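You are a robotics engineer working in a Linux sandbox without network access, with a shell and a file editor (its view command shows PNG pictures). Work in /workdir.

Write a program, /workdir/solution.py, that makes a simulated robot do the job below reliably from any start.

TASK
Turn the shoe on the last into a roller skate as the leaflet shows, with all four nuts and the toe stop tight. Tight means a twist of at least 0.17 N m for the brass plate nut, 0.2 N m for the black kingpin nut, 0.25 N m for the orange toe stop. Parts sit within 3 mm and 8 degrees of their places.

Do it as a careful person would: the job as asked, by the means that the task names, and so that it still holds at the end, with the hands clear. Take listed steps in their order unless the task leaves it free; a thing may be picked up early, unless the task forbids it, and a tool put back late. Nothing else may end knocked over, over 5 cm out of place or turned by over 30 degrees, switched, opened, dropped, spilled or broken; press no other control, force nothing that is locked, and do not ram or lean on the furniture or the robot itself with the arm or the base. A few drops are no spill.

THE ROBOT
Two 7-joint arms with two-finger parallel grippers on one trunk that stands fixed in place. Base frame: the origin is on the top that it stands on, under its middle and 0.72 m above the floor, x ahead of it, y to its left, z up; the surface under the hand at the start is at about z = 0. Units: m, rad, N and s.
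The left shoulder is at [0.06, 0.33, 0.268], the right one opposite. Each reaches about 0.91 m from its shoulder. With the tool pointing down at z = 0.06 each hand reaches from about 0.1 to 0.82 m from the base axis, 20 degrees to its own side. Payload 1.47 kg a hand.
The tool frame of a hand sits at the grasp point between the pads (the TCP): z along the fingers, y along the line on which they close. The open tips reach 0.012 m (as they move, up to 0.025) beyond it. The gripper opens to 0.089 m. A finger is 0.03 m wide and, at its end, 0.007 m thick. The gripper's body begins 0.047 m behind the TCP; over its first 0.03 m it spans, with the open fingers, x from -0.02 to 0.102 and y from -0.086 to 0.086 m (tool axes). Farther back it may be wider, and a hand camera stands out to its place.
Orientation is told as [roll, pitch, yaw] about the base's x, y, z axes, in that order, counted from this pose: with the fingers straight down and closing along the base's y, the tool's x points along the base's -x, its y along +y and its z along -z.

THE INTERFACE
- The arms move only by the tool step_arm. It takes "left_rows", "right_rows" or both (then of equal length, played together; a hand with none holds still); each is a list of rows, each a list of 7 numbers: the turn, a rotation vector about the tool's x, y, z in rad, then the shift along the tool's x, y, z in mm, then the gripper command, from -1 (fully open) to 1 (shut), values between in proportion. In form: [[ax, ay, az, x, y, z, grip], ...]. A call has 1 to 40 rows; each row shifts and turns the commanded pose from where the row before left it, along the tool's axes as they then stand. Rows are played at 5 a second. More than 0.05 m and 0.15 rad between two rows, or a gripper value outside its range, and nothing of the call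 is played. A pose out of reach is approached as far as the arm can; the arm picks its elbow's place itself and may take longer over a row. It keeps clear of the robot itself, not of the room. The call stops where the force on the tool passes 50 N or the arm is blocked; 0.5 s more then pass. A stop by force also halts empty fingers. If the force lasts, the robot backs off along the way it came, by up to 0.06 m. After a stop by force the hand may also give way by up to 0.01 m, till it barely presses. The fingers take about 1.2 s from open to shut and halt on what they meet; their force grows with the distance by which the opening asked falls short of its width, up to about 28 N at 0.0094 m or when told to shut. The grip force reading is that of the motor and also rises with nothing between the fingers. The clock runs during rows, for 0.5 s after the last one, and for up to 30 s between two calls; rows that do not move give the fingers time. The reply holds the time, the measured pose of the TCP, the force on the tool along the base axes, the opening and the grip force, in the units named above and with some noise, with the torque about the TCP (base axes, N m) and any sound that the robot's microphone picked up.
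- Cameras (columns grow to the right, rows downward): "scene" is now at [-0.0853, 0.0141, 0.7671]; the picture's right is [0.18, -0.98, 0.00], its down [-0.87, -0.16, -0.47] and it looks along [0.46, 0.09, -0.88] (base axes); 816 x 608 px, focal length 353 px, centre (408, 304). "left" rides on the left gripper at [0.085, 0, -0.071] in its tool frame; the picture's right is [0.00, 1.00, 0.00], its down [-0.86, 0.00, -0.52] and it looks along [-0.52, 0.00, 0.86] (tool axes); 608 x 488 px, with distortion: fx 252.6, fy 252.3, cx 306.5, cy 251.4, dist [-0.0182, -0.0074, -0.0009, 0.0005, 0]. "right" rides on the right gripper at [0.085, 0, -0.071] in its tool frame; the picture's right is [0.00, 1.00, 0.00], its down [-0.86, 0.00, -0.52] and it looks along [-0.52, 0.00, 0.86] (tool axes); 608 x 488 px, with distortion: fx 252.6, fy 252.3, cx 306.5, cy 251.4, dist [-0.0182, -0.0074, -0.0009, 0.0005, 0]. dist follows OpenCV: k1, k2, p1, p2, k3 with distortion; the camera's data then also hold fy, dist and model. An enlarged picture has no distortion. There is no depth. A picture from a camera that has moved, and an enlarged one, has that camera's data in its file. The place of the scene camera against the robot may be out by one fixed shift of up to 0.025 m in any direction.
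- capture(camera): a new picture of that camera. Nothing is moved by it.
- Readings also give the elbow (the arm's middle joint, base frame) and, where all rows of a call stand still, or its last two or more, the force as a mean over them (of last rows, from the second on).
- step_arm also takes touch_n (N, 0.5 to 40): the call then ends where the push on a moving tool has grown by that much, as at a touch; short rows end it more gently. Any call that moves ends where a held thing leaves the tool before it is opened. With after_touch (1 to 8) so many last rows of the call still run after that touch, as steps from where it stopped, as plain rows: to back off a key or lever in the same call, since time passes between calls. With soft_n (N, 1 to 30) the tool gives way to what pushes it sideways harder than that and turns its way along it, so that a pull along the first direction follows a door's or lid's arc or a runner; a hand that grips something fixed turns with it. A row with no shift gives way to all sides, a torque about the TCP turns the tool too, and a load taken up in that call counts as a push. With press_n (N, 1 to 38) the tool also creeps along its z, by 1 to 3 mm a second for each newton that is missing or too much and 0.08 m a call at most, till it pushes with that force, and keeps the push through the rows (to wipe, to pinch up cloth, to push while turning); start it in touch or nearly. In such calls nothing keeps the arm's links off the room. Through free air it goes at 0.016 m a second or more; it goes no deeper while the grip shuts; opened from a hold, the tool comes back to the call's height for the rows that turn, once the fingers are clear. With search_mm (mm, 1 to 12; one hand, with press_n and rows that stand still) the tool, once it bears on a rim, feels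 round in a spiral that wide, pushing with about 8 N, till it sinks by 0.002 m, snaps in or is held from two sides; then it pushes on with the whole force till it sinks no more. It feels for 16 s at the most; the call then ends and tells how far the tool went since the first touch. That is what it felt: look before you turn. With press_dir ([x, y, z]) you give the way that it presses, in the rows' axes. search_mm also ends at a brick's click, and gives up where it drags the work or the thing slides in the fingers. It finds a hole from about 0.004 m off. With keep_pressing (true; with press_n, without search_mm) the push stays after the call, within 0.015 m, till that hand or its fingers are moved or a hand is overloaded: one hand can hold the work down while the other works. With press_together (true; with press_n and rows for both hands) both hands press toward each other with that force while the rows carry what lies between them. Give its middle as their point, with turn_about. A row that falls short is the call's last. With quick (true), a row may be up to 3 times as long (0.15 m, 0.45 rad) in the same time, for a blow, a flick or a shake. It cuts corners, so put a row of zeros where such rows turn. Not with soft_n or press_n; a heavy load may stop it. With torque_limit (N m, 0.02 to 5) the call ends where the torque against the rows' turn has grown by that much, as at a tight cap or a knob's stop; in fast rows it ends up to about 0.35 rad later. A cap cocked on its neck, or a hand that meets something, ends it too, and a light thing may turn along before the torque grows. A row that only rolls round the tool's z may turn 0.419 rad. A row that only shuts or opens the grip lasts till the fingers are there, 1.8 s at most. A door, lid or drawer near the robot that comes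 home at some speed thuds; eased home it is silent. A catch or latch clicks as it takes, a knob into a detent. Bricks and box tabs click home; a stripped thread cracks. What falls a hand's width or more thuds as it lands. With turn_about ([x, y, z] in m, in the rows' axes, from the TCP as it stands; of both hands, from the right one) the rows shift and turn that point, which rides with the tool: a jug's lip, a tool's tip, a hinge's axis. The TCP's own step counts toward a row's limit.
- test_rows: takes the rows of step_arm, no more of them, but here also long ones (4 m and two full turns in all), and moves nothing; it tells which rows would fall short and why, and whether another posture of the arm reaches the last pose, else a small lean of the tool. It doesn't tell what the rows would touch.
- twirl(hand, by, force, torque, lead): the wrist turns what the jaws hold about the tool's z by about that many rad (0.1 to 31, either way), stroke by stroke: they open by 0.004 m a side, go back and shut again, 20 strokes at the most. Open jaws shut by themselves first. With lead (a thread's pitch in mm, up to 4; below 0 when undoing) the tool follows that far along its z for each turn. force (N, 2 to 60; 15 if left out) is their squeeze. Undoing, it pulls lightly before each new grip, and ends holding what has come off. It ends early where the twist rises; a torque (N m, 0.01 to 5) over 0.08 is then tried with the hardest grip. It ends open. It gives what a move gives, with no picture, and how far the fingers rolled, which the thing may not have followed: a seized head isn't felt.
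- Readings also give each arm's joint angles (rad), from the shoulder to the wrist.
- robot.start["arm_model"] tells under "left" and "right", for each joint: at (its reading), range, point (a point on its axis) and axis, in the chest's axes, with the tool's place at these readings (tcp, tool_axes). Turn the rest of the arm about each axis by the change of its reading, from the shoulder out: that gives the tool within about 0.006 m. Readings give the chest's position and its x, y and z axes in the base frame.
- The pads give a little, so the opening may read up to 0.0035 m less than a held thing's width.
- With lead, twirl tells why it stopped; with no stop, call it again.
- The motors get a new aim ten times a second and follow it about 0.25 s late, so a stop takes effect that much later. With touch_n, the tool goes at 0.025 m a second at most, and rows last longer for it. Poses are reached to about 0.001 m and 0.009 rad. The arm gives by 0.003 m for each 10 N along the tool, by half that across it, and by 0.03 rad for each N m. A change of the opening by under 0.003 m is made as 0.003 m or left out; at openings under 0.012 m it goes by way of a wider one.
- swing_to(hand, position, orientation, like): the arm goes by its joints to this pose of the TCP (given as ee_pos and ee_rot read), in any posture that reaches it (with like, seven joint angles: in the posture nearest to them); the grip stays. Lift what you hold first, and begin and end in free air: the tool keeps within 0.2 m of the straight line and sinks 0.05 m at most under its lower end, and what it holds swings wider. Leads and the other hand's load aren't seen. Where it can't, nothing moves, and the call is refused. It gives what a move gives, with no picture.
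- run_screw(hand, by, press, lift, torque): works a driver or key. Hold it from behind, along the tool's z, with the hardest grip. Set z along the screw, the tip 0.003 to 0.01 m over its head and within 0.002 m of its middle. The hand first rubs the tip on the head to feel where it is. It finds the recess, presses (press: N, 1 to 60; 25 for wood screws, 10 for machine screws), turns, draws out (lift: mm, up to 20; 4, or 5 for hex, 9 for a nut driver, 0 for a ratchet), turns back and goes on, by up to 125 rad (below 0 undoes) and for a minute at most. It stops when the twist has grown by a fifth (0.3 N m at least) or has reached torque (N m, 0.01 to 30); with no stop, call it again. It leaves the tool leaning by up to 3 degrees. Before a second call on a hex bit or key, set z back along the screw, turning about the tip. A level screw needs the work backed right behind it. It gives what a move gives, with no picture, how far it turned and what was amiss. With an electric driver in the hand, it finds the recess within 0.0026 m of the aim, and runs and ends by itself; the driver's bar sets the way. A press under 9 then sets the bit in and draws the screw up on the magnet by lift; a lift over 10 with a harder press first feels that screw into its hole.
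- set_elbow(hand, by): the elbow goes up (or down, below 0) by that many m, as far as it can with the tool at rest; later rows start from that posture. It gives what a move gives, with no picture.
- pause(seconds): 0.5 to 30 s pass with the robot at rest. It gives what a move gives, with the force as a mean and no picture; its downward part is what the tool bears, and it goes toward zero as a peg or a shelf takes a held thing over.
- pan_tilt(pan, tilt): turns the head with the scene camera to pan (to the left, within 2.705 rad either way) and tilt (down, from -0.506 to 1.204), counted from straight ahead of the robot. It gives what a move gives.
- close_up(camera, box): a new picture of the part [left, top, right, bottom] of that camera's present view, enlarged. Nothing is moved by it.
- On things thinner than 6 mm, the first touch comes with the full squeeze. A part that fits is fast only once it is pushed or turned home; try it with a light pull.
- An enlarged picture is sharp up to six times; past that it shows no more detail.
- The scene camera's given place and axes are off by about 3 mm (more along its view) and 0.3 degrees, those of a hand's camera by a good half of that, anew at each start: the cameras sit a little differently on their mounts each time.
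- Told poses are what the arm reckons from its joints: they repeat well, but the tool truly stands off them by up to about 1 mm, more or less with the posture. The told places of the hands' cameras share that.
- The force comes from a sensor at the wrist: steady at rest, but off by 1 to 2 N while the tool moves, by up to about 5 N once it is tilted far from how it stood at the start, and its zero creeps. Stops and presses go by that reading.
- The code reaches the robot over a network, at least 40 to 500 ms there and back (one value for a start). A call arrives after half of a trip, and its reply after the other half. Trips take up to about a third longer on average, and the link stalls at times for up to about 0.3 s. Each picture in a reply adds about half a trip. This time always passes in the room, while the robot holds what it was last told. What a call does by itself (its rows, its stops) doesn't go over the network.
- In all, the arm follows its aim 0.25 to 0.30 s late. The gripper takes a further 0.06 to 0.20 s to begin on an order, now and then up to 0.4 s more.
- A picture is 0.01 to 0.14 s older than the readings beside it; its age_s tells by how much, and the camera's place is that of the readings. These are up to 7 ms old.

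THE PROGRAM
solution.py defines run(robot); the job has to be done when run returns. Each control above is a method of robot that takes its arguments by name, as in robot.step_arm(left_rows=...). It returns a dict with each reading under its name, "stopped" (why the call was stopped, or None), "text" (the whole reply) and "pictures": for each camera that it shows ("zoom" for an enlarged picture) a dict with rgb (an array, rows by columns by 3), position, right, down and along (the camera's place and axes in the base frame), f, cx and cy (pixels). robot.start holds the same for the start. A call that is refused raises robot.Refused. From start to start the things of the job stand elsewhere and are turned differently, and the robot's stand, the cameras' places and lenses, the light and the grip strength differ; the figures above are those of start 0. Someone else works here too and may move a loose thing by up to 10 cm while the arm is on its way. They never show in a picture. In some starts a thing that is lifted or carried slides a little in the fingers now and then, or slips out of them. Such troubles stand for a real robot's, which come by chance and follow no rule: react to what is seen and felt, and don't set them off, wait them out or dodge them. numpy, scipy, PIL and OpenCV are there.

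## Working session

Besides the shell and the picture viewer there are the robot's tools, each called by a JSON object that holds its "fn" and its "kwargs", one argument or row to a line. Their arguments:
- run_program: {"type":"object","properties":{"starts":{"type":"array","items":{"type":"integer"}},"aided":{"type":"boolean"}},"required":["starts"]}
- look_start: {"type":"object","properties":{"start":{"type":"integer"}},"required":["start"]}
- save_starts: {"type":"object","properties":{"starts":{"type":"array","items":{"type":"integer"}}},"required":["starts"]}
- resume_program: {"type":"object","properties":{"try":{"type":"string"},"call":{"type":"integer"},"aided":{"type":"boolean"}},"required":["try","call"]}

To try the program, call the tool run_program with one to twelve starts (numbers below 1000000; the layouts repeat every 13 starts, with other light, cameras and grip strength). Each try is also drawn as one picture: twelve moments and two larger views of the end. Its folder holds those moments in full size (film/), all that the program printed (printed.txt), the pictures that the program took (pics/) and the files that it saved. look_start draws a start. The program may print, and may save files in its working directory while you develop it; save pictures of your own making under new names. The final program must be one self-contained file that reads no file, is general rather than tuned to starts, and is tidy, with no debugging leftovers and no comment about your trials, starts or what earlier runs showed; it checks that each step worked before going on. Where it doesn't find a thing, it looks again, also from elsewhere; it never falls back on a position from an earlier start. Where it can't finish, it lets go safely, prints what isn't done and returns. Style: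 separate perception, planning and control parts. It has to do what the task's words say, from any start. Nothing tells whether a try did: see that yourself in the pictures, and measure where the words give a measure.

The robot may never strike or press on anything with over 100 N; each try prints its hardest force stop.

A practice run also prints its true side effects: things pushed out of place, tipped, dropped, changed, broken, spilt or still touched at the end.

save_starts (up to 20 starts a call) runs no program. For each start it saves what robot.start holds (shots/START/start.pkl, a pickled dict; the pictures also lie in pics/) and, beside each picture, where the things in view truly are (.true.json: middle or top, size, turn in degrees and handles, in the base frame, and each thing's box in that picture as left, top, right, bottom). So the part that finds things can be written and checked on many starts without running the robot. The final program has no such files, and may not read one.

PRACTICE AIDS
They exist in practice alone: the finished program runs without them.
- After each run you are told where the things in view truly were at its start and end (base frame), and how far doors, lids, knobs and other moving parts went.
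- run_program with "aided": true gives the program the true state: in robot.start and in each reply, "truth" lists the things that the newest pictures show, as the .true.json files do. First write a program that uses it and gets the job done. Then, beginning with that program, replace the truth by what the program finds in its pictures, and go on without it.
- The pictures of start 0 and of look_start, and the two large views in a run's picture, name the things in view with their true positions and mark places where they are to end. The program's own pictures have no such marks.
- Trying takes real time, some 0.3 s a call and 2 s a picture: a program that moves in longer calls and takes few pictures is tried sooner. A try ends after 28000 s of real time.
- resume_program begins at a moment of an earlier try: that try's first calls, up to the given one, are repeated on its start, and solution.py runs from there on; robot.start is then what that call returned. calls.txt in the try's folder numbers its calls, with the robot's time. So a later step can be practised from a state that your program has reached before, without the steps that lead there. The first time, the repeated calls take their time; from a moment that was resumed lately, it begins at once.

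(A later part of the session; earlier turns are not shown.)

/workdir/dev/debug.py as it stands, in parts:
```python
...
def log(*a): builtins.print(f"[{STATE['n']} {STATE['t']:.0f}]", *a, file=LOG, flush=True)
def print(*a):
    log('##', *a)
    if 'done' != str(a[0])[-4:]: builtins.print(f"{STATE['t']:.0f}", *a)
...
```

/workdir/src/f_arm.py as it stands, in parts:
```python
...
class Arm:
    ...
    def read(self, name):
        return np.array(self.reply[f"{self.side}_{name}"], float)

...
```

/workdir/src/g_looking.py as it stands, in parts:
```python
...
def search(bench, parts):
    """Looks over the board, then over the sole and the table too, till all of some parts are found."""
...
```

```bash
cd /workdir; cat > dev/t_lower.py <<'E'
import re,sys,glob
for f in sorted(glob.glob(f'/workdir/runs/{sys.argv[1]}_start*/log.txt')):
    L=open(f).read().split('\n'); print(f.split('/')[3])
    i=0; last=None; seq=[]
    for l in L:
        m=re.search(r'find_in_hand (brass nut|black nut|toe stop) was .* now \[(.*?)\] change.*q (\S+) ERR \[(.*?)\]',l)
        if m: last=(m.group(1),[float(x) for x in m.group(2).split()],m.group(4)); seq=[]; continue
        if 'find_in_hand' in l: last=None
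        if last is None: continue
        m=re.search(r'step_ . \d+ (tou4|pre6) \[(.*?)\] \[(.*?)\] F \[(.*?)\](.*)',l)
        if m:
            z=float(m.group(2).split()[2]); F=[float(x) for x in m.group(4).split()]
            t=l.split(']')[0].split()[1]
            seq.append(f"{m.group(1)[0]}{z:.1f}"+('' if m.group(1)=='tou4' else ('H' if 'two sides' in l else 'S' if 'sank' in l or 'sunk' in l else '-')+f"(F{(F[0]**2+F[1]**2)**.5:.0f})"))
        if ' lower ' in l or '##' in l:
            print('  ',last[0][:5],'err',last[2],' '.join(seq),'|',l.split('] ',1)[1][-45:].replace('cpu 0.0',''))
            last=None
E
python3 dev/t_lower.py 017 | cut -c1-200; grep -h "pre6" runs/017_start4[0-3]/log.txt | sed 's/.*j7 [-0-9.]* //' | sed 's/\[.*//' | sort | uniq -c
```

```text
017_start39
   brass err  0.6 -0.4 -0.6 t191.9 p191.7H(F1) |  nut at the heel off [-0.8  0.3 -0.5] 
   brass err  0.2 -0.5  0.2 t190.3 p190.0H(F1) | s nut at the toe off [-0.7  0.8 -0.1] 
017_start40
   brass err -1.3 -0.1 -0.3 t192.4 p191.9H(F1) |  nut at the heel off [ 0.9 -0.6 -0.5] 
   brass err -1.3 -0.1  0.4 t190.4 p190.1H(F0) | s nut at the toe off [ 0.5  0.  -0.4] 
   black err -2.5 -0.1 -0.7 t233.3 p232.9H(F0) |  nut at the heel off [-0.8 -0.1 -0.8] 
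   black err -2.  -0.3  0.4 t231.2 p230.7H(F0) | k nut at the toe off [-0.9  0.5 -1. ] 
   toe s err -0.4 -1.1  1.7 t214.2 p213.9-(F10) t213.9 p213.7-(F13) t213.7 p213.4-(F6) | toe stop: the toe stop does not go on its pin
   toe s err -0.  -0.1  1.4 t214.3 p214.1-(F1) t214.1 p213.8-(F0) t213.8 p213.4-(F4) | toe stop: the toe stop does not go on its pin
   toe s err  0.8 -0.2  1.7 t214.4 p213.9-(F4) t214.0 p213.6-(F4) t213.7 p212.9-(F11) | toe stop: the toe stop does not go on its pin
   toe s err  0.  -0.   1.1 t214.6 p214.1-(F2) t214.2 p214.0H(F1) | lower toe stop off [-0.4  1.2 -0.3] cpu 0.1
017_start41
   brass err  0.2 -0.4  0.4 t196.8 p190.7H(F1) |  nut at the heel off [-2.  -1.  -0.2] 
   brass err  0.4 -1.3  0.2 t196.1 p190.2H(F1) | s nut at the toe off [-1.7 -0.7  0. ] 
   black err  1.2 -0.7  0.4 t232.3 p232.0H(F0) |  nut at the heel off [-0.1 -1.4 -0.6] 
   black err 1.3 0.1 0.4 t231.9 p230.6-(F5) t230.6 p230.3H(F0) | k nut at the toe off [ 0.5  0.2 -1.5] cpu 0.1
   toe s err 1.2 0.2 2.1 t215.0 p214.5-(F11) t214.5 p214.2-(F3) t214.2 p214.0-(F5) | toe stop: the toe stop does not go on its pin
   toe s err  1.1 -0.1  1.4 t214.7 p214.2-(F3) t214.2 p213.8-(F9) t213.8 p213.0-(F2) | toe stop: the toe stop does not go on its pin
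017_start42
   brass err 0.2 0.9 0.1 t190.2 p190.0H(F1) |  nut at the heel off [ 0.1 -1.2 -0.7] 
   brass err  0.7  0.6 -0.4 t190.3 p189.9H(F1) | s nut at the toe off [ 0.6 -0.5 -0.5] 
   black err -0.4 -0.2  0.3 t233.9 p233.8H(F1) |  nut at the heel off [-0.4 -0.3 -0.1] 
   black err -0.6 -0.2  0.5 t232.6 p232.4H(F2) | k nut at the toe off [-0.  -0.6 -0.3] 
   toe s err -0.4  0.2  1.3 t214.3 p213.3-(F2) t213.3 p213.0-(F4) t213.1 p212.3-(F9) | toe stop: the toe stop does not go on its pin
   toe s err -0.6  0.4  0.9 t217.4 p213.7-(F11) t213.7 p213.2-(F2) t213.2 p212.9-(F3) | toe stop: the toe stop does not go on its pin
   toe s err -1.4  0.1  1.1 t219.1 p214.5-(F7) t214.5 p213.8-(F1) t213.8 p213.9-(F4) | toe stop: the toe stop does not go on its pin
   toe s err 0.  0.3 1.7 t214.2 p214.1H(F1) | lower toe stop off [ 0.1  1.4 -0.1] 
017_start43
   brass err -0.4  0.6 -0.1 t191.5 p191.6H(F1) |  nut at the heel off [-0.3  0.6  0.3] 
   brass err -0.4  0.   0.5 t192.5 p192.3H(F1) | s nut at the toe off [-0.4  1.   0.1] 
   black err -0.2 -1.6  0.3 t232.0 p232.0H(F1) |  nut at the heel off [ 0.5  0.5 -0.4] 
   black err -1.2 -1.   0.2 t235.3 p231.8H(F1) | k nut at the toe off [-0.5  0.3 -0.1] 
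   toe s err -0.5 -0.4  0.9 t220.1 p214.7H(F1) | lower toe stop off [0.2 1.3 0.1] 
017_start44
   brass err 0.4 0.5 0.1 t189.9 p189.5H(F1) |  nut at the heel off [-0.2 -0.2 -0.6] 
   brass err  0.3  0.6 -0.2 t197.1 p192.0H(F0) | s nut at the toe off [-1.4 -0.6 -0.3] 
   black err -0.4 -0.1  0.8 t234.6 p231.9H(F1) |  nut at the heel off [-1.3 -0.4  0.5] 
   black err -0.2  0.7  0.6 t236.4 p232.8H(F0) | k nut at the toe off [-1.   0.6 -1. ] 
   toe s err -0.1 -0.4  0.3 t213.8 p213.1-(F11) t213.1 p212.1-(F9) t212.1 p211.5-(F7) | toe stop: the toe stop does not go on its pin
   toe s err -0.5 -0.4  1.9 t214.4 p214.1-(F6) t214.2 p213.8-(F6) t213.8 p213.4-(F6) | toe stop: the toe stop does not go on its pin
   toe s err 1.5 1.3 2.9  | top: the toe stop met something above its pin
   toe s err 1.7 0.5 3.6  | top: the toe stop met something above its pin
017_start45
   brass err -1.  -0.5  0.2 t196.7 p190.6H(F1) |  nut at the heel off [-1.8 -0.8 -0.3] 
   brass err  0.6  1.  -0.  t195.9 p190.2H(F2) | s nut at the toe off [-1.   1.4  0.2] 
   black err  0.9 -0.3  0.2 t234.0 p233.2-(F4) t233.2 p233.2-(F8) t233.5 p233.2-(F1) | he heel: the black nut does not go on its pin
   black err  0.  -0.2  0.5 t235.2 p231.8H(F0) |  nut at the heel off [-1.2  0.3 -0.5] 
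   black err -0.3  0.2  0.5 t234.2 p231.1H(F2) | k nut at the toe off [-1.6  0.8 -0.2] 
   toe s err -0.6  0.5  1.5 t219.2 p214.1H(F1) | lower toe stop off [-0.8  1.3  0.3] 
017_start46
   brass err  0.6 -1.2  0.1 t190.7 p190.5H(F0) |  nut at the heel off [ 0.3 -0.2 -0.1] 
   brass err -0.2  0.2  0.1 t197.1 p191.2H(F0) | s nut at the toe off [ 0.7  1.3 -0.1] 
   black err -0.1 -0.   0.4 t232.2 p232.3-(F12) t232.2 p232.1H(F2) |  nut at the heel off [-1.4  1.6 -0.4] cpu 0.1
   black err  0.  -0.4  0.3 t232.6 p232.1H(F1) | k nut at the toe off [-1.1  1.2 -0.5] 
   toe s err -0.5 -0.2  1.6 t214.4 p214.1-(F7) t214.1 p213.7-(F13) t213.7 p213.5-(F11) | toe stop: the toe stop does not go on its pin
   toe s err -1.3  1.3 -4.2 t219.0 p213.2H(F1) | lower toe stop off [ 0.4  3.4 -1.7] 
017_start47
   brass err  0.4  0.7 -0.1 t190.5 p190.0H(F1) |  nut at the heel off [-0.3 -0.1 -0.9] 
   brass err  0.4 -0.4  0.4 t189.9 p189.6H(F1) | s nut at the toe off [-0.7 -0.2 -0.4] 
   black err -0.5 -0.5 -0.3 t232.3 p231.7H(F1) |  nut at the heel off [-1.2  0.1 -0.8] 
   black err  1.7 -0.5  0.3 t234.0 p233.8H(F1) | k nut at the toe off [-0.2 -0.5 -0.3] 
017_start48
   brass err 0.5 0.7 0.5 t197.0 p191.3H(F0) |  nut at the heel off [-0.8  0.1 -0.9] 
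   brass err 0.3 0.3 0.2 t196.3 p190.5H(F1) | s nut at the toe off [-0.6  1.1  0.3] 
   black err  0.2  0.3 -0.2 t237.9 p233.4H(F1) |  nut at the heel off [-0.5  0.4 -0.7] 
   black err 0.9 1.1 0.3 t236.8 p233.2H(F0) | k nut at the toe off [ 0.1  1.  -0.4] 
   toe s err 0.8 0.4 2.  t214.4 p214.0-(F12) t214.0 p213.2-(F1) t213.2 p212.7-(F6) | toe stop: the toe stop does not go on its pin
   toe s err  1.1 -0.8  2.3 t214.4 p214.2-(F0) t214.2 p213.9-(F5) t213.9 p214.0-(F7) | toe stop: the toe stop does not go on its pin
   toe s err 0.8 0.5 1.2 t219.5 p214.5H(F1) | lower toe stop off [2.3 4.3 0.5] 
017_start50
   brass err -0.6  0.2  0.8 t198.5 p192.1H(F1) |  nut at the heel off [ 1.2 -1.6 -0.7] 
017_start51
   brass err  0.6  0.3 -0.  t190.3 p189.9H(F1) |  nut at the heel off [ 0.5 -0.1 -0.7] 
   brass err -0.2 -0.1  0.  t192.4 p192.1H(F0) | s nut at the toe off [ 0.6  0.6 -0.1] 
   black err -0.2 -0.3 -0.  t233.8 p231.7-(F14) t231.6 p230.4-(F8) | ack nut does not come to rest where it should
   black err -0.8 -0.2  0.1  | el: the black nut met something above its pin
   black err 0.2 0.2 0.1 t232.1 p231.7H(F1) | k nut at the toe off [ 0.2 -0.1  0. ] 
   toe s err -0.   0.4  0.6 t219.9 p214.8H(F0) | lower toe stop off [ 0.8  1.2 -0.1] 
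      2  the left tool went since the first touch: 
     25  the right tool went since the first touch: 
     27 STOP 5 (left hand): it sank and bears again, or is held from two sides; the comm the left tool went since the first touch: 
      3 STOP 5 (right hand): it sank and bears again, or is held from two sides; the com the right tool went since the first touch: 
```

```bash
cd /workdir; grep -n "toe stop does not go" runs/017_start41/log.txt | tail -1; awk '/1424\] ## toe stop: the toe stop does not go/{exit} {a[NR]=$0} END{for(i=NR-8;i<=NR;i++)print a[i]}' runs/017_start41/log.txt | cut -c1-200; tail -22 runs/017_start41/log.txt | head -8| cut -c1-220; echo ---44; awk '/1376\] ## toe stop: the toe stop does not go/{f=1} f' runs/017_start44/log.txt | cut -c1-220 | head -75
```

```text
913:[727 1424] ## toe stop: the toe stop does not go on its pin
[720 1364] find_in_hand toe stop was [ 3.3  0.  26.9] now [ 4.2  0.  26. ] change [-0.9  0.   0.9] [-0.  -0.9 -0. ] q 0.60 ERR [ 1.1 -0.1  1.4] true tilt 0 yaw 49.0 cpu 0.1
[721 1368]   . step_ r 5 tou7 [277.1 163.5 226. ] [-0.  1. -1.] F [-0.1 -0.1 -0.4] Tz 0.0 w 41.2 j7 -1.99 
[722 1370]   . step_ r 6 tou4 [277.1 164.4 214.7] [ 0.  1. -1.] F [-0.2 -0.2  0.3] Tz 0.0 w 41.2 j7 -1.99 STOP 6 (right hand): touch; the 
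[723 1387]   . step_ r 5 pre6 [277.1 164.3 214.2] [-0.  1. -3.] F [-0.5 -3.1  5.3] Tz 0.01 w 41.2 j7 -1.95  the right tool went since the first touch: [0.0, -0.0001, -0.0005]
[724 1388]   . step_ r 2 tou4 [277.1 164.2 214.2] [-0.  1. -3.] F [ 0.3 -0.3  0.7] Tz -0.01 w 41.2 j7 -1.95 STOP 2 (right hand): touch; the 
[725 1406]   . step_ r 5 pre6 [277.  163.9 213.8] [-1.  1. -4.] F [ 0.9  9.  -0.1] Tz -0.06 w 41.2 j7 -1.93  the right tool went since the first touch: [0.0, -0.0001, -0.0005]
[726 1407]   . step_ r 2 tou4 [276.9 163.9 213.8] [-0.  1. -4.] F [0.5 0.7 0.1] Tz -0.04 w 41.2 j7 -1.93 STOP 1 (right hand): touch; the 
[727 1424]   . step_ r 5 pre6 [276.8 164.3 213. ] [-1.  2. -3.] F [0.  1.6 6.6] Tz -0.04 w 41.2 j7 -1.93  the right tool went since the first touch: [-0.0003, 0.0002, -0.0007]

[721 1368]   . step_ r 5 tou7 [277.1 163.5 226. ] [-0.  1. -1.] F [-0.1 -0.1 -0.4] Tz 0.0 w 41.2 j7 -1.99 
[722 1370]   . step_ r 6 tou4 [277.1 164.4 214.7] [ 0.  1. -1.] F [-0.2 -0.2  0.3] Tz 0.0 w 41.2 j7 -1.99 STOP 6 (right hand): touch; the 
[723 1387]   . step_ r 5 pre6 [277.1 164.3 214.2] [-0.  1. -3.] F [-0.5 -3.1  5.3] Tz 0.01 w 41.2 j7 -1.95  the right tool went since the first touch: [0.0, -0.0001, -0.0005]
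[724 1388]   . step_ r 2 tou4 [277.1 164.2 214.2] [-0.  1. -3.] F [ 0.3 -0.3  0.7] Tz -0.01 w 41.2 j7 -1.95 STOP 2 (right hand): touch; the 
[725 1406]   . step_ r 5 pre6 [277.  163.9 213.8] [-1.  1. -4.] F [ 0.9  9.  -0.1] Tz -0.06 w 41.2 j7 -1.93  the right tool went since the first touch: [0.0, -0.0001, -0.0005]
[726 1407]   . step_ r 2 tou4 [276.9 163.9 213.8] [-0.  1. -4.] F [0.5 0.7 0.1] Tz -0.04 w 41.2 j7 -1.93 STOP 1 (right hand): touch; the 
[727 1424]   . step_ r 5 pre6 [276.8 164.3 213. ] [-1.  2. -3.] F [0.  1.6 6.6] Tz -0.04 w 41.2 j7 -1.93  the right tool went since the first touch: [-0.0003, 0.0002, -0.0007]
[727 1424] ## toe stop: the toe stop does not go on its pin
---44
[705 1376] ## toe stop: the toe stop does not go on its pin
[706 1377]   . step_ r 3  [262.3 147.8 239.8] [  2.   4. 104.] F [  0.6  -7.9 -30.3] Tz 0.04 w 41.5 j7 2.51 
[707 1379]   . swing r 0  [252.7 118.8 268.4] [  4.   6. 103.] F [  1.2  -5.5 -31.8] Tz 0.05 w 41.5 j7 2.52 
[708 1381]   . swing r 0  [273.  133.7 316.3] [  1.   1. 112.] F [ 0.3  0.9 -0.6] Tz 0.02 w 7.1 j7 2.33 stopped (right hand): the held thing left the tool; the commanded pose is now the measured
[708 1381] ## toe stop: the toe stop left the fingers
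[709 1383]   . swing r 0  [ 333.7 -201.5  279.2] [-0.  0. 40.] F [ 0.   1.1 -0.7] Tz 0.01 w 0.0 j7 2.86 
[710 1383]   . capture 
[711 1387]   . swing r 0  [391.3  67.2 279.4] [  0.  -0. 140.] F [-0.2  1.1 -0.8] Tz 0.02 w 0.0 j7 1.58 
[712 1387]   . capture 
[713 1391]   . swing r 0  [ 232.1 -575.8  320.4] [  0.  -0. 125.] F [ 0.   1.1 -0.5] Tz 0.01 w 0.0 j7 0.01 
[714 1394]   . swing l 0  [302.4 365.6 278.8] [ -0.  -0. 100.] F [0.5 0.4 0.1] Tz -0.01 w 29.2 j7 -1.52 
[715 1394]   . capture 
[716 1397]   . swing l 0  [215.3 152.6 279.4] [  0.  -0. -40.] F [0.5 0.2 0.4] Tz -0.01 w 29.2 j7 -2.99 
[717 1397]   . capture 
[718 1401]   . swing l 0  [393.3 -53.1 278.8] [-0. -0. 60.] F [ 0.5  0.4 -0.1] Tz 0.0 w 29.2 j7 -1.23 
[719 1401]   . capture 
[720 1404]   . swing l 0  [231.7 576.1 319.8] [   0.    0. -125.] F [0.2 0.4 0. ] Tz -0.01 w 29.2 j7 0.0 
[721 1407]   . swing r 0  [ 181.4 -294.4  278.9] [  -0.    0. -140.] F [ 0.   0.8 -0.8] Tz 0.01 w 0.0 j7 -0.41 
[722 1407]   . capture 
[723 1410]   . swing r 0  [ 270.2 -206.2  279.1] [   0.    0. -140.] F [-0.1  1.  -0.7] Tz 0.02 w 0.0 j7 -0.17 
[724 1410]   . capture 
[725 1412]   . swing r 0  [ 248.2 -234.1  208.8] [  -0.   -0. -120.] F [-0.1  0.8 -0.5] Tz 0.02 w 0.0 j7 -0.57 
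[726 1412]   . capture 
[727 1416]   . swing r 0  [418.4 -82.2 209.2] [  -0.    0. -140.] F [-0.1  0.7 -0.9] Tz 0.03 w 0.0 j7 -0.1 
[728 1416]   . capture 
[729 1420]   . swing r 0  [ 460.  -374.4  208.5] [ -0.  -0. 100.] F [-0.1  1.  -0.5] Tz 0.01 w 0.0 j7 1.29 
[730 1420]   . capture 
[731 1425]   . swing r 0  [160.2  42.8 320.1] [  0.   0. -20.] F [ 0.1  0.8 -0.6] Tz 0.02 w 0.0 j7 -1.49 
[732 1426]   . swing r 0  [160.8  43.4 209.2] [  0.   0. -20.] F [-0.2  0.6 -0.7] Tz 0.02 w 0.0 j7 -1.5 
[733 1426]   . capture 
[734 1428]   . swing r 0  [246.1  21.8 348.9] [  0.   0. -60.] F [ 0.   0.8 -1. ] Tz 0.01 w 0.0 j7 -1.01 
[735 1428]   . capture 
[736 1433]   . swing r 0  [ 180.1 -405.7  208.7] [ 0. -0. 60.] F [-0.2  0.9 -0.6] Tz 0.02 w 0.0 j7 1.53 
[737 1433]   . capture 
[738 1437]   . swing r 0  [507.5  35.3 208.9] [  -0.    0. -140.] F [-0.2  1.  -0.8] Tz 0.03 w 0.0 j7 -0.01 
[739 1437]   . capture 
[740 1441]   . swing r 0  [ 231.9 -575.9  320.1] [ -0.   0. 125.] F [ 0.   1.1 -0.7] Tz 0.02 w 0.0 j7 0.0 
[741 1444]   . swing l 0  [321.4 306.2 209. ] [ 0. -0. 80.] F [0.8 0.2 0.1] Tz 0.0 w 29.2 j7 -1.65 
[742 1444]   . capture 
[743 1447]   . swing l 0  [445.4 501.2 209.1] [  0.   0. 160.] F [ 0.8  0.5 -0.2] Tz -0.01 w 29.2 j7 -0.77 
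[744 1447]   . capture 
[745 1450]   . swing l 0  [167.8 513.4 208.7] [  0.  -0. 100.] F [0.6 0.5 0. ] Tz -0.01 w 29.2 j7 -2.39 
[746 1450]   . capture 
[747 1454]   . swing l 0  [537.  329.  209.5] [ -0.  -0. 140.] F [0.7 0.5 0.3] Tz -0.01 w 29.2 j7 -0.69 
[748 1454]   . capture 
[749 1459]   . swing l 0  [259.5 131.3 408.4] [  0.  -0. -20.] F [ 0.6  0.3 -0.1] Tz -0.01 w 29.2 j7 -2.7 
[750 1459]   . capture 
[751 1465]   . swing l 0  [278.8 135.4 408.7] [  -0.    0. -180.] F [ 0.7  0.4 -0.1] Tz 0.0 w 29.2 j7 0.7 
[752 1465]   . capture 
[753 1465]   . close_up [219, 166, 323, 249]
[753 1465] identify 1 at [179.7 202.5  20. ] x1 -> None cpu 0.3
[754 1465]   . close_up [226, 158, 329, 241]
[754 1465] identify 1 at [245.7 172.6 160. ] x1 -> toe stop [258.4 170.5 183.8] tilt 0 hd 0 q 0.63 ERR [-0.6  1.5 -3.2] true tilt 0 yaw 179.0 cpu 0.3
[754 1465] search 1 known; missing [] cpu 5.9
[755 1468]   . swing l 0  [234.  149.3 322. ] [  -0.    0. -140.] F [ 0.4  0.2 -0.1] Tz 0.0 w 29.2 j7 1.48 
[756 1468]   . capture 
[757 1468]   . close_up [247, 125, 357, 213]
[757 1468] identify 1 at [258.4 170.5 183.8] x1 -> toe stop [256.3 166.8 185.9] tilt 26 hd 55 q 0.72 ERR [-2.7 -2.2 -1.1] true tilt 0 yaw 179.0 cpu 0.2
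[758 1468]   . close_up [250, 131, 358, 218]
[758 1468] identify 1 at [256.3 166.8 185.9] x1 -> toe stop [256.3 166.7 186. ] tilt 26 hd 56 q 0.73 ERR [-2.7 -2.3 -1. ] true tilt 0 yaw 179.0 cpu 0.3
[758 1468] best_grasp L toe stop c 1.0 at [262.5 172.8 211.1] tilt 26 lean 0 held [ 3.   0.  26.4] op 54 cpu 0.4
[759 1472]   . step_ l 1  [234.1 149.1 322.4] [  -0.    0. -140.] F [0.5 0.3 0. ] Tz 0.0 w 53.0 j7 1.47 
[760 1474]   . swing l 0  [294.8 203.2 301.1] [  -0.  -26. -136.] F [ 0.7  0.3 -0.1] Tz -0.02 w 53.0 j7 0.9 
[761 1474]   . close_up [252, 176, 357, 260]
[761 1474] identify 1 at [256.3 166.7 186. ] x2 -> toe stop [255.1 166.2 182.2] tilt 26 hd 34 q 0.45 ERR [-3.9 -2.8 -4.8] true tilt 0 yaw 179.0 cpu 0.4
[761 1474] best_grasp L toe stop c 1.5 at [266.7 176.2 204.1] tilt 26 lean 0 held [-4.   0.  26.4] op 54 cpu 0.6
[763 1477]   . step_ l 3  [282.  188.9 243.6] [   0.  -27. -140.] F [0.5 0.8 0.1] Tz 0.01 w 53.0 j7 0.83 
[764 1479]   . step_ l 4 tou7 [272.  180.6 216.7] [   0.  -27. -140.] F [0.7 0.3 0. ] Tz -0.03 w 53.0 j7 0.82 
[765 1480]   . step_ l 5 tou4 [271.3 179.7 214.7] [   0.  -27. -140.] F [0.1 1.  0.8] Tz -0.03 w 52.7 j7 0.82 STOP 3 (left hand): touch; the c
[766 1482]   . step_ l 5  [300.2 205.1 294. ] [  -0.  -26. -139.] F [ 0.6  0.3 -0.1] Tz -0.02 w 53.0 j7 0.84 
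[766 1482] ## toe stop: the fingers met something on their way to the toe stop
[767 1484]   . swing l 0  [269.8  57.4 261.1] [  -0.   -0. -180.] F [0.6 0.3 0.2] Tz -0.01 w 53.0 j7 0.91 
[768 1484]   . capture 
[769 1489]   . swing l 0  [269.4  57.7 261.1] [0. 0. 0.] F [0.4 0.4 0. ] Tz -0.01 w 53.0 j7 -2.21 
[770 1489]   . capture 
```

```bash
cd /workdir; awk '/truck at the heel: done/{f=1} f' runs/017_start39/log.txt | cut -c1-230 | grep -v "capture\|close_up" | head -90
```

```text
[289 539] ## truck at the heel: done
[290 541]   . step_ r 1  [280.5 -50.  269.3] [ 0.  0. -0.] F [ 0.5 -0.3  0.6] Tz 0.0 w 19.5 j7 -2.24 
[291 543]   . swing r 0  [ 468.4 -366.   174.8] [  0.   0. -20.] F [ 0.6 -0.1  0.6] Tz 0.0 w 19.5 j7 -2.88 
[293 543] identify 1 at [ 346.7 -360.1   20. ] x1 -> None cpu 0.3
[294 543] identify 1 at [ 437.8 -354.5   35.8] x1 -> truck [ 438.5 -355.4   35.3] tilt 22 hd 94 q 0.67 ERR [0.2 0.2 0.5] true tilt 21 yaw -87.0 cpu 0.4
[294 543] best_grasp R truck c 2.0 at [ 426.7 -347.5   57.3] tilt 22 lean 0 held [-14.   -0.   22.2] op 26 cpu 0.1
[295 546]   . step_ r 1  [ 468.5 -365.5  175. ] [ -0.  -0. -20.] F [0.6 0.  0.8] Tz 0.0 w 25.7 j7 -2.87 
[296 547]   . swing r 0  [ 436.  -310.9  150. ] [-22.   7.   1.] F [-0.1 -0.3  0.3] Tz 0.0 w 25.7 j7 -2.73 
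[297 547] identify 1 at [ 438.5 -355.4   35.3] x2 -> truck [ 438.5 -355.5   35.3] tilt 22 hd 94 q 0.66 ERR [0.3 0.1 0.5] true tilt 21 yaw -87.0 cpu 0.6
[297 547] best_grasp R truck c 1.9 at [ 454.6 -347.1   54.2] tilt 22 lean 0 held [14.   0.  22.2] op 26 cpu 0.0
[298 550]   . swing r 0  [ 464.5 -310.5  146.3] [-22.   7.   1.] F [0.1 0.  0.3] Tz 0.0 w 25.7 j7 -2.73 
[299 550] identify 1 at [ 438.5 -355.5   35.3] x2 -> truck [ 438.6 -355.5   35.3] tilt 22 hd 94 q 0.65 ERR [0.3 0.1 0.5] true tilt 21 yaw -87.0 cpu 0.6
[299 550] best_grasp R truck c 1.9 at [ 454.6 -347.    54.2] tilt 22 lean 0 held [14.   0.  22.2] op 26 cpu 0.0
[301 552]   . step_ r 3  [ 459.2 -329.8   96. ] [-21.   7.   1.] F [0.6 0.  0.5] Tz -0.01 w 25.7 j7 -2.69 
[302 554]   . step_ r 4 tou7 [ 456.3 -342.    66.9] [-21.   6.   1.] F [0.4 0.3 0.4] Tz -0.01 w 25.7 j7 -2.66 
[303 556]   . step_ r 5 tou4 [ 454.9 -346.8   55.3] [-21.   6.   1.] F [0.2 0.2 0.5] Tz 0.0 w 25.7 j7 -2.65 
[304 557]   . step_ r 1  [ 454.9 -346.8   55.1] [-21.   6.   1.] F [0.3 0.3 0.5] Tz -0.01 w 14.0 j7 -2.65 
[305 558]   . step_ r 2 tou15 [ 454.7 -346.1   70.4] [-21.   6.   1.] F [ 0.2  0.1 -2.2] Tz 0.0 w 14.0 j7 -2.67 
[306 560]   . step_ r 3  [ 454.6 -346.6  114.9] [-21.   6.   1.] F [ 0.3  0.  -2. ] Tz -0.01 w 14.0 j7 -2.75 
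[307 561]   . swing r 0  [ 454.7 -347.5  319.8] [ -0.   0. -25.] F [ 0.7  0.2 -1.3] Tz 0.0 w 14.0 j7 -2.75 
[308 565]   . swing r 0  [401.8 -33.9 297.4] [   0.   -0. -121.] F [-0.7  0.7  0.6] Tz 0.01 w 0.0 j7 -0.33 stopped (right hand): the held thing left the tool; the commanded pose is now the measured heard: thud
[308 565] ## truck at the toe: the truck left the fingers
[309 568]   . swing r 0  [267.5  54.5 260.7] [  0.   0. 180.] F [ 0.6 -0.4  0.7] Tz 0.01 w 0.0 j7 1.07 
[311 572]   . swing r 0  [267.8  54.7 261.1] [ 0.  0. -0.] F [ 0.3 -0.3  0.6] Tz 0.0 w 0.0 j7 -2.06 
[312 572] measure_plate [-1.1 -0.1  0. ] -0.36 cpu 0.3
[313 576]   . swing r 0  [267.1 115.4 276.2] [  0.  -0. -90.] F [ 0.5 -0.5  0.6] Tz 0.01 w 0.0 j7 -0.42 
[314 576] find_on_pin truck at the toe [-0.5 -0.4 22.1] [-0.3 -0.7  0.1] q 0.17 ERR [ -0.2 154.7  22.1] true tilt 0 yaw -90.0 cpu 0.8
[315 581]   . swing r 0  [267.5 115.1 275.8] [ 0. -0. 90.] F [ 0.7 -0.3  0.7] Tz 0.0 w 0.0 j7 2.71 
[316 581] find_on_pin truck at the toe [ 0.6 -0.   8.1] [-0.1  0.9  0.2] q 0.15 ERR [  0.2 153.6   8. ] true tilt 0 yaw -90.0 cpu 0.8
[317 584]   . swing r 0  [ 334.5 -202.9  278.6] [-0.  0. 40.] F [ 0.4 -0.1  1.1] Tz 0.01 w 0.0 j7 2.86 
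[319 584] identify 1 at [384.7 -18.1  20. ] x1 -> truck [372.2 -39.9  38.2] tilt 8 hd -40 q 0.46 ERR [ 6.  -6.1 -0.4] true tilt 173 yaw -40.0 cpu 0.4
[320 584] identify 4 at [360.7   3.9  20. ] x1 -> retainer [364.9   1.9  15.6] tilt 10 hd -0 q 0.41 ERR [  77.9 -367.1   -5.4] true tilt 0 yaw 90.0 cpu 0.6
[321 584] identify 4 at [316.7 -90.1  20. ] x1 -> None cpu 0.3
[322 584] identify 4 at [396.7 -30.1  20. ] x1 -> None cpu 0.6
[323 584] identify 4 at [ 332.7 -106.1   20. ] x1 -> None cpu 0.6
[323 584] search 10 known; missing [] cpu 3.5
[324 591]   . swing r 0  [389.  -11.5 177.3] [ 0.  0. 60.] F [ 0.5 -0.2  0.7] Tz 0.01 w 0.0 j7 2.86 
[326 591] identify 1 at [ 312.7 -112.1   20. ] x1 -> None cpu 0.4
[327 591] identify 4 at [364.9   1.9  15.6] x1 -> retainer [356.5 -16.4  25.4] tilt 19 hd -61 q 0.36 ERR [  69.5 -385.4    4.4] true tilt 0 yaw 90.0 cpu 0.7
[328 591] identify 4 at [350.7 -38.1  20. ] x1 -> None cpu 0.3
[329 591] identify 1 at [372.2 -39.9  38.2] x1 -> truck [373.  -39.7  38.1] tilt 12 hd 140 q 0.41 ERR [-0.7  0.4 -0.9] true tilt 173 yaw -40.0 cpu 0.4
[329 591] best_grasp R truck c 7.7 at [405.1  -5.1  72.8] tilt 4 lean 15 held [-0.  47.  34.9] op 41 cpu 0.2
[329 591] best_grasp L truck c 8.0 at [405.1  -5.1  72.8] tilt 4 lean 15 held [-0.  47.  34.9] op 41 cpu 0.2
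[330 597]   . step_ r 1  [388.9 -11.6 177.1] [ 0.  0. 60.] F [ 0.6 -0.2  0.8] Tz 0.01 w 41.0 j7 2.86 
[331 598]   . swing r 0  [389.3 -11.9 320.3] [ 0. -0. 60.] F [ 0.5 -0.2  0.8] Tz 0.01 w 41.0 j7 2.86 
[332 601]   . swing r 0  [409.9  -9.2 173. ] [  0.  -3. 140.] F [ 0.3 -0.5  1. ] Tz 0.0 w 41.0 j7 1.38 
[333 601] identify 1 at [373.  -39.7  38.1] x2 -> truck [373.1 -39.7  37.9] tilt 20 hd -40 q 0.39 ERR [ 6.6 -5.7 -1.8] true tilt 173 yaw -40.0 cpu 0.6
[333 601] best_grasp R truck c 4.5 at [370.  -55.4  58.7] tilt 20 lean 0 held [-14.    0.   22.2] op 26 cpu 0.1
[334 603]   . step_ r 1  [409.8  -9.1 173. ] [  0.  -3. 140.] F [ 0.5 -0.1  1. ] Tz 0.0 w 26.1 j7 1.39 
[335 605]   . swing r 0  [409.4  -9.3 320.2] [  0.  -0. 143.] F [0.5 0.  0.7] Tz 0.0 w 26.1 j7 1.38 
[336 607]   . swing r 0  [397.  -77.7 152.3] [21.  0. 50.] F [ 0.6 -0.3  1.2] Tz 0.0 w 26.1 j7 2.53 
[337 607] identify 1 at [373.1 -39.7  37.9] x2 -> truck [372.7 -39.6  38.2] tilt 13 hd 140 q 0.37 ERR [-1.   0.5 -0.9] true tilt 173 yaw -40.0 cpu 0.6
[337 607] best_grasp R truck c 10.1 at [404.   -4.2  72.8] tilt 2 lean 15 held [-0.  47.  34.9] op 41 cpu 0.2
[338 609]   . step_ r 1  [397.  -77.5 152.5] [21.  0. 50.] F [ 0.6 -0.4  1.2] Tz 0.0 w 41.0 j7 2.53 
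[339 611]   . swing r 0  [397.5 -77.8 320. ] [-0.  0. 72.] F [ 0.5 -0.2  0.7] Tz 0.0 w 41.0 j7 2.52 
[340 613]   . swing r 0  [406.6  -5.6 172.1] [  0.  -2. 140.] F [ 0.6 -0.1  0.9] Tz 0.01 w 41.0 j7 1.43 
[341 613] identify 1 at [372.7 -39.6  38.2] x2 -> truck [373.  -39.8  38. ] tilt 11 hd 140 q 0.39 ERR [-0.8  0.4 -0.9] true tilt 173 yaw -40.0 cpu 0.6
[341 613] best_grasp R truck c 7.5 at [405.2  -5.4  72.8] tilt 4 lean 15 held [-0.  47.  34.9] op 41 cpu 0.1
[343 616]   . step_ r 3  [408.   -7.5 118. ] [  0.  -4. 140.] F [ 0.3 -0.2  1. ] Tz 0.0 w 41.0 j7 1.35 
[344 618]   . step_ r 4 tou7 [406.1  -5.9  87.2] [  0.  -4. 140.] F [ 0.6 -0.3  1. ] Tz 0.0 w 41.0 j7 1.35 
[345 619]   . step_ r 5 tou4 [405.5  -5.9  72.7] [  0.  -4. 140.] F [ 0.5 -0.3  1.2] Tz 0.01 w 41.0 j7 1.35 
[346 621]   . step_ r 1  [405.5  -5.9  72.6] [  0.  -4. 140.] F [1.  0.2 1.2] Tz 0.01 w 30.0 j7 1.35 
[347 622]   . step_ r 2 tou15 [405.5  -5.6  87.6] [  0.  -4. 140.] F [ 0.7 -0.2 -1.3] Tz 0.0 w 30.0 j7 1.35 
[348 624]   . step_ r 3  [405.5  -5.5 133.3] [  0.  -4. 140.] F [ 0.6 -0.3 -1.4] Tz 0.0 w 30.0 j7 1.36 
[349 626]   . step_ r 7  [405.8  -5.6 272.7] [  0.  -4. 140.] F [ 0.6 -0.5 -1.1] Tz 0.01 w 30.0 j7 1.4 
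[349 626] ## truck at the toe: there is no place for the truck
[350 630]   . step_ r 2  [405.8  -5.  303. ] [  0.  -4. 140.] F [ 0.7 -0.3 -1.5] Tz 0.0 w 30.0 j7 1.41 
[351 633]   . swing r 0  [ 419.3 -272.7  320.2] [-0.  0. 26.] F [ 0.5 -0.1 -1.4] Tz 0.01 w 30.0 j7 2.84 
[352 634]   . swing r 0  [ 418.9 -272.   132.3] [-0.  8. 30.] F [ 0.5 -0.3 -1.3] Tz 0.0 w 30.0 j7 2.84 
[354 637]   . step_ r 5 tou7 [ 418.7 -272.6   86. ] [-0.  8. 30.] F [ 0.6 -0.2 -1.2] Tz 0.0 w 30.0 j7 2.85 
[355 639]   . step_ r 6 tou4 [ 419.3 -271.6   74.2] [-0.  8. 30.] F [ 0.6 -0.1 -1.5] Tz 0.0 w 30.0 j7 2.85 STOP 6 (right hand): touch; the 
[356 640]   . step_ r 1  [ 419.4 -271.6   74.2] [-0.  8. 30.] F [ 0.5 -0.1  0.8] Tz -0.01 w 40.6 j7 2.85 
[357 642]   . step_ r 4  [ 425.4 -268.3  124. ] [-0.  8. 30.] F [ 0.7 -0.1  0.7] Tz -0.01 w 40.6 j7 2.84 
[358 643]   . swing r 0  [ 425.5 -268.7  320.5] [-0. -0. 27.] F [ 0.5 -0.2  1. ] Tz 0.0 w 40.6 j7 2.83 
[359 646]   . swing r 0  [266.8  55.1 260.4] [  0.   0. 180.] F [ 0.7 -0.1  0.7] Tz 0.0 w 40.6 j7 1.08 
[361 651]   . swing r 0  [267.2  54.4 261.1] [ 0.  0. -0.] F [0.4 0.1 0.9] Tz 0.0 w 40.6 j7 -2.06 
[362 651] measure_plate [-1.2 -0.2  0. ] -0.45 cpu 0.4
[363 653]   . swing r 0  [266.7  54.1 320.6] [ 0. -0. -0.] F [ 0.5 -0.1  0.7] Tz 0.0 w 40.6 j7 -2.05 
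[364 655]   . swing r 0  [ 424.9 -233.1  178.3] [0. 0. 0.] F [0.4 0.1 0.9] Tz 0.01 w 40.6 j7 -2.88 
[366 655] identify 1 at [ 346.7 -148.1   20. ] x1 -> None cpu 0.4
[367 655] identify 4 at [ 424.7 -218.1   20. ] x1 -> None cpu 0.8
[368 655] identify 4 at [ 400.7 -204.1   20. ] x1 -> None cpu 0.5
[369 655] identify 4 at [ 368.7 -216.1   20. ] x1 -> None cpu 0.5
[370 655] identify 4 at [ 422.7 -242.1   20. ] x1 -> None cpu 0.5
[371 655] identify 1 at [ 392.1 -233.1   39.6] x1 -> truck [ 390.9 -234.6   38.4] tilt 6 hd -150 q 0.42 ERR [-8.4 -5.2  0.8] true tilt 172 yaw -150.0 cpu 0.4
[371 655] best_grasp R truck c 0.7 at [ 395.9 -248.2   60.3] tilt 6 lean 0 held [14.  -0.  22.2] op 26 cpu 0.1
[372 662]   . step_ r 1  [ 424.9 -233.1  178.2] [0. 0. 0.] F [ 0.5 -0.1  0.7] Tz 0.0 w 25.7 j7 -2.88 
[373 664]   . swing r 0  [ 387.  -254.9  160.1] [  7.   1. -60.] F [0.7 0.1 0.9] Tz 0.01 w 25.7 j7 -1.95 
[374 664] identify 1 at [ 390.9 -234.6   38.4] x2 -> truck [ 391.5 -234.5   38.2] tilt 15 hd -150 q 0.39 ERR [-7.7 -5.  -0.1] true tilt 172 yaw -150.0 cpu 0.5
[374 664] best_grasp R truck c 1.3 at [ 393.6 -249.6   59.5] tilt 15 lean 0 held [14.  -0.  22.2] op 26 cpu 0.0
```

```bash
cd /workdir; awk '/green spacer: done/{f=1} f' runs/017_start47/log.txt | cut -c1-230 | grep -v "capture\|close_up" | head -64; grep -n "toe stop" runs/017_start47/log.txt | head -8 | cut -c1-200
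```

```text
[725 1188] ## green spacer: done
[726 1192]   . swing r 0  [ 256.1 -407.5  154.5] [ 0. -0. 60.] F [1.1 0.1 0.4] Tz -0.02 w 28.0 j7 1.71 
[728 1192] identify 1 at [ 240.6 -435.7   16. ] x1 -> toe stop [ 240.9 -435.5   16. ] tilt 180 hd 180 q 0.74 ERR [-0.1  0.5  0. ] true tilt 180 yaw 135.0 cpu 0.2
[728 1192] best_grasp R toe stop c 31.4 at [ 248.6 -427.7   25.9] tilt 60 lean 120 held [-3.1  0.  14.4] op 54 cpu 1.6
[728 1192] best_grasp L toe stop c 34.2 at [ 244.6 -429.1   29.5] tilt 45 lean 135 held [-4.3  0.  14.8] op 54 cpu 3.0
[729 1198]   . step_ r 1  [ 256.5 -407.3  154.7] [ 0. -0. 60.] F [1.  0.2 0.3] Tz -0.02 w 52.8 j7 1.72 
[730 1201]   . swing r 0  [ 310.3 -366.2   76.3] [-0. 60. 45.] F [0.5 0.2 0.7] Tz 0.0 w 52.8 j7 2.91 
[731 1201] identify 1 at [ 240.9 -435.5   16. ] x2 -> toe stop [ 240.8 -435.8   16. ] tilt 180 hd 180 q 0.70 ERR [-0.2  0.2  0. ] true tilt 180 yaw 135.0 cpu 0.5
[731 1201] best_grasp R toe stop c 31.0 at [ 249.7 -426.8   26.9] tilt 60 lean 120 held [-3.1  0.  16.4] op 54 cpu 0.6
[733 1204]   . step_ r 3  [ 276.7 -399.4   49.3] [-0. 60. 45.] F [0.6 0.2 0.6] Tz -0.02 w 52.8 j7 2.93 
[734 1205]   . step_ r 4 tou7 [ 258.  -418.    34.1] [-0. 60. 45.] F [0.7 0.2 0.7] Tz -0.01 w 52.8 j7 2.95 
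[735 1207]   . step_ r 5 tou4 [ 249.5 -427.1   26.9] [-0. 60. 45.] F [0.8 0.2 0.7] Tz -0.03 w 52.8 j7 2.96 
[736 1209]   . step_ r 1  [ 249.8 -426.9   27. ] [-0. 60. 45.] F [0.7 0.2 0.8] Tz -0.02 w 41.6 j7 2.96 
[737 1210]   . step_ r 2 tou15 [ 248.9 -427.3   42.2] [-0. 60. 45.] F [0.6 0.4 0.1] Tz 0.0 w 41.6 j7 2.94 
[738 1212]   . step_ r 3  [ 249.3 -427.1   86.9] [-0. 60. 45.] F [ 0.8  0.1 -0.1] Tz -0.04 w 41.6 j7 2.88 
[739 1214]   . swing r 0  [ 291.2 -449.5  320.6] [  0.   0. -12.] F [ 0.9  0.2 -0.2] Tz -0.02 w 41.6 j7 2.85 
[740 1217]   . swing r 0  [ 379.9 -299.8  100.9] [  0. -40.  30.] F [1.  0.4 0.1] Tz -0.02 w 41.6 j7 1.03 
[742 1219]   . step_ r 5 tou7 [ 380.5 -300.2   55.9] [ -0. -40.  30.] F [0.9 0.1 0.3] Tz 0.0 w 41.6 j7 0.57 
[743 1221]   . step_ r 6 tou4 [ 380.6 -299.    40.7] [  0. -40.  30.] F [1.  0.7 1.9] Tz 0.0 w 41.6 j7 0.45 
[744 1222]   . step_ r 1  [ 379.4 -300.1   39.6] [ -0. -40.  30.] F [1.1 0.3 0.4] Tz -0.01 w 53.6 j7 0.44 
[745 1224]   . step_ r 4  [ 351.8 -316.3   77.4] [  0. -40.  30.] F [1.  0.3 0.3] Tz -0.02 w 53.6 j7 0.84 
[746 1227]   . swing r 0  [ 422.6 -281.2  168.6] [-0.  0. 20.] F [0.7 0.5 0.3] Tz -0.02 w 53.6 j7 2.92 
[748 1227] identify 1 at [ 391.9 -292.5   30.2] x1 -> None cpu 0.2
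[748 1227] ## toe stop: the toe stop is no longer where it was seen
[749 1229]   . swing r 0  [ 422.7 -281.4  320. ] [ 0.  0. 22.] F [0.6 0.3 0.1] Tz -0.02 w 53.6 j7 2.88 
[750 1232]   . swing r 0  [268.3  57.3 260.7] [   0.    0. -180.] F [1.  0.2 0.4] Tz -0.01 w 53.6 j7 1.07 
[752 1237]   . swing r 0  [268.7  57.2 260.3] [ 0.  0. -0.] F [0.8 0.3 0.2] Tz -0.02 w 53.6 j7 -2.06 
[753 1237] measure_plate [ 1.5 -1.6  0. ] 0.08 cpu 0.4
[754 1240]   . swing r 0  [268.3 164.4 276.1] [ -0.  -0. -90.] F [0.9 0.2 0.4] Tz -0.02 w 53.6 j7 -0.39 
[755 1240] find_on_pin toe stop [-0.1  0.1  0.4] [-0.2  0.8  0. ] q 0.05 ERR [-127.7  460.7  151.9] true tilt 86 yaw 120.0 cpu 0.2
[756 1245]   . swing r 0  [267.8 164.6 275.7] [ 0.  0. 90.] F [0.8 0.3 0.4] Tz -0.02 w 53.6 j7 2.74 
[757 1245] find_on_pin toe stop [0.3 0.  0.9] [-0.1 -0.4 -0. ] q 0.04 ERR [-127.7  461.1  152.4] true tilt 86 yaw 120.0 cpu 0.2
[758 1247]   . swing r 0  [ 333.3 -202.3  278.4] [ 0. -0. 40.] F [0.8 0.4 0.5] Tz -0.02 w 53.6 j7 2.85 
[760 1247] identify 1 at [ 403.  -295.7   20. ] x1 -> None cpu 0.3
[761 1250]   . swing r 0  [389.8  67.  278.8] [ -0.  -0. 140.] F [0.8 0.2 0.4] Tz -0.01 w 53.6 j7 1.57 
[763 1253]   . swing r 0  [ 231.2 -575.6  319.8] [  0.   0. 125.] F [ 0.7  0.3 -0.1] Tz -0.02 w 53.6 j7 -0.0 
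[764 1256]   . swing l 0  [301.5 365.9 278.5] [  0.  -0. 100.] F [ 0.7 -0.2 -0.3] Tz 0.02 w 30.0 j7 -1.52 
[766 1258]   . swing l 0  [215.4 154.9 279.2] [ 0. -0. -0.] F [ 1.1 -0.1 -0.4] Tz -0.01 w 30.0 j7 -2.3 
[768 1262]   . swing l 0  [391.4 -52.2 279.2] [ -0.  -0. 100.] F [ 0.9 -0.4  0. ] Tz 0.01 w 30.0 j7 -0.53 
[770 1265]   . swing l 0  [232.  576.4 319.5] [   0.   -0. -125.] F [ 1.  -0.3 -0.2] Tz 0.01 w 30.0 j7 0.0 
[771 1267]   . swing r 0  [ 180.3 -294.5  279. ] [   0.    0. -140.] F [0.7 0.1 0.5] Tz -0.01 w 53.6 j7 -0.41 
[773 1269]   . swing r 0  [ 270.2 -204.9  278.8] [  -0.   -0. -140.] F [0.8 0.3 0.5] Tz -0.02 w 53.6 j7 -0.17 
[775 1272]   . swing r 0  [ 231.4 -576.1  319.4] [ -0.   0. 125.] F [0.8 0.3 0.3] Tz -0.01 w 53.6 j7 0.0 
[776 1274]   . swing l 0  [337.5 245.7 339.3] [   0.    0. -120.] F [ 0.9 -0.3  0. ] Tz 0.01 w 30.0 j7 1.33 
[778 1276]   . swing l 0  [333.1 244.  209.7] [  -0.   -0. -140.] F [ 1.  -0.4 -0.1] Tz 0.01 w 30.0 j7 1.01 
[780 1279]   . swing l 0  [469.4 443.7 208.5] [  0.   0. -80.] F [ 0.7 -0.3 -0.1] Tz 0.01 w 30.0 j7 1.48 
[782 1282]   . swing l 0  [453.2 -23.4 209.5] [  0.   0. 120.] F [ 0.5 -0.5  0.1] Tz 0.02 w 30.0 j7 -0.32 
[784 1284]   . swing l 0  [154.3 -56.  320.1] [ -0.  -0. 140.] F [ 0.9 -0.5 -0.1] Tz 0.01 w 30.0 j7 0.62 
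[785 1286]   . swing l 0  [154.8 -55.2 209.4] [ -0.  -0. 140.] F [ 0.8 -0.1 -0.1] Tz 0.01 w 30.0 j7 0.62 
[787 1288]   . swing l 0  [154.2 -55.7 320. ] [  0.   0. 139.] F [ 0.7 -0.3 -0.2] Tz 0.02 w 30.0 j7 0.6 
[788 1290]   . swing l 0  [217.2  13.3 348.7] [   0.    0. -160.] F [ 0.6 -0.3 -0.3] Tz 0.01 w 30.0 j7 1.46 
[790 1292]   . swing l 0  [146.  149.7 208.8] [  0.  -0. -80.] F [ 1.   0.  -0.3] Tz 0.0 w 30.0 j7 2.82 
[792 1296]   . swing l 0  [159.1 451.9 208.9] [ -0.  -0. -40.] F [ 0.7 -0.2 -0.1] Tz 0.01 w 30.0 j7 1.55 
[794 1299]   . swing l 0  [474.8 285.7 209.2] [  -0.    0. -180.] F [ 0.7 -0.1 -0.2] Tz 0.02 w 30.0 j7 0.11 
[796 1302]   . swing l 0  [231.8 576.1 319.9] [   0.    0. -125.] F [ 0.9 -0.5 -0.2] Tz 0.0 w 30.0 j7 0.0 
[797 1304]   . swing r 0  [ 466.5 -325.9  208.4] [ -0.   0. -80.] F [1.  0.1 0.3] Tz -0.02 w 53.6 j7 -1.74 
[799 1304] identify 1 at [ 395.  -297.7   20. ] x1 -> toe stop [ 397.8 -293.3   28.7] tilt 9 hd -1 q 0.38 ERR [ 1.8  2.7 -2.3] true tilt 86 yaw 120.0 cpu 0.3
[799 1304] search 1 known; missing [] cpu 4.9
[800 1306]   . swing r 0  [ 413.2 -321.9  167.7] [  0.  -0. -60.] F [0.8 0.3 0.5] Tz -0.01 w 53.6 j7 -2.07 
[802 1306] identify 1 at [ 397.8 -293.3   28.7] x1 -> None cpu 0.3
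[802 1306] ## toe stop: the toe stop is no longer where it was seen
[803 1309]   . swing r 0  [ 413.1 -322.3  320.2] [  0.  -0. -61.] F [0.6 0.2 0.3] Tz -0.01 w 53.6 j7 -2.05 
[804 1311]   . swing r 0  [267.9  57.6 261.4] [0. 0. 0.] F [0.7 0.1 0.3] Tz -0.02 w 53.6 j7 -2.07 
[806 1315]   . swing r 0  [268.2  58.  260.4] [   0.    0. -180.] F [0.9 0.  0.3] Tz -0.02 w 53.6 j7 1.07 
92:[57 67] identify 1 at [ 245.  -429.7   20. ] x1 -> toe stop [ 240.6 -435.7   16. ] tilt 180 hd 180 q 0.75 ERR [-0.4  0.3  0. ] true tilt 180 yaw 135.0 cpu 0.2
956:[728 1192] identify 1 at [ 240.6 -435.7   16. ] x1 -> toe stop [ 240.9 -435.5   16. ] tilt 180 hd 180 q 0.74 ERR [-0.1  0.5  0. ] true tilt 180 yaw 135.0 cpu 0.2
957:[728 1192] best_grasp R toe stop c 31.4 at [ 248.6 -427.7   25.9] tilt 60 lean 120 held [-3.1  0.  14.4] op 54 cpu 1.6
958:[728 1192] best_grasp L toe stop c 34.2 at [ 244.6 -429.1   29.5] tilt 45 lean 135 held [-4.3  0.  14.8] op 54 cpu 3.0
962:[731 1201] identify 1 at [ 240.9 -435.5   16. ] x2 -> toe stop [ 240.8 -435.8   16. ] tilt 180 hd 180 q 0.70 ERR [-0.2  0.2  0. ] true tilt 180 yaw 135.0 cpu 0.5
963:[731 1201] best_grasp R toe stop c 31.0 at [ 249.7 -426.8   26.9] tilt 60 lean 120 held [-3.1  0.  16.4] op 54 cpu 0.6
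980:[748 1227] ## toe stop: the toe stop is no longer where it was seen
989:[755 1240] find_on_pin toe stop [-0.1  0.1  0.4] [-0.2  0.8  0. ] q 0.05 ERR [-127.7  460.7  151.9] true tilt 86 yaw 120.0 cpu 0.2
```

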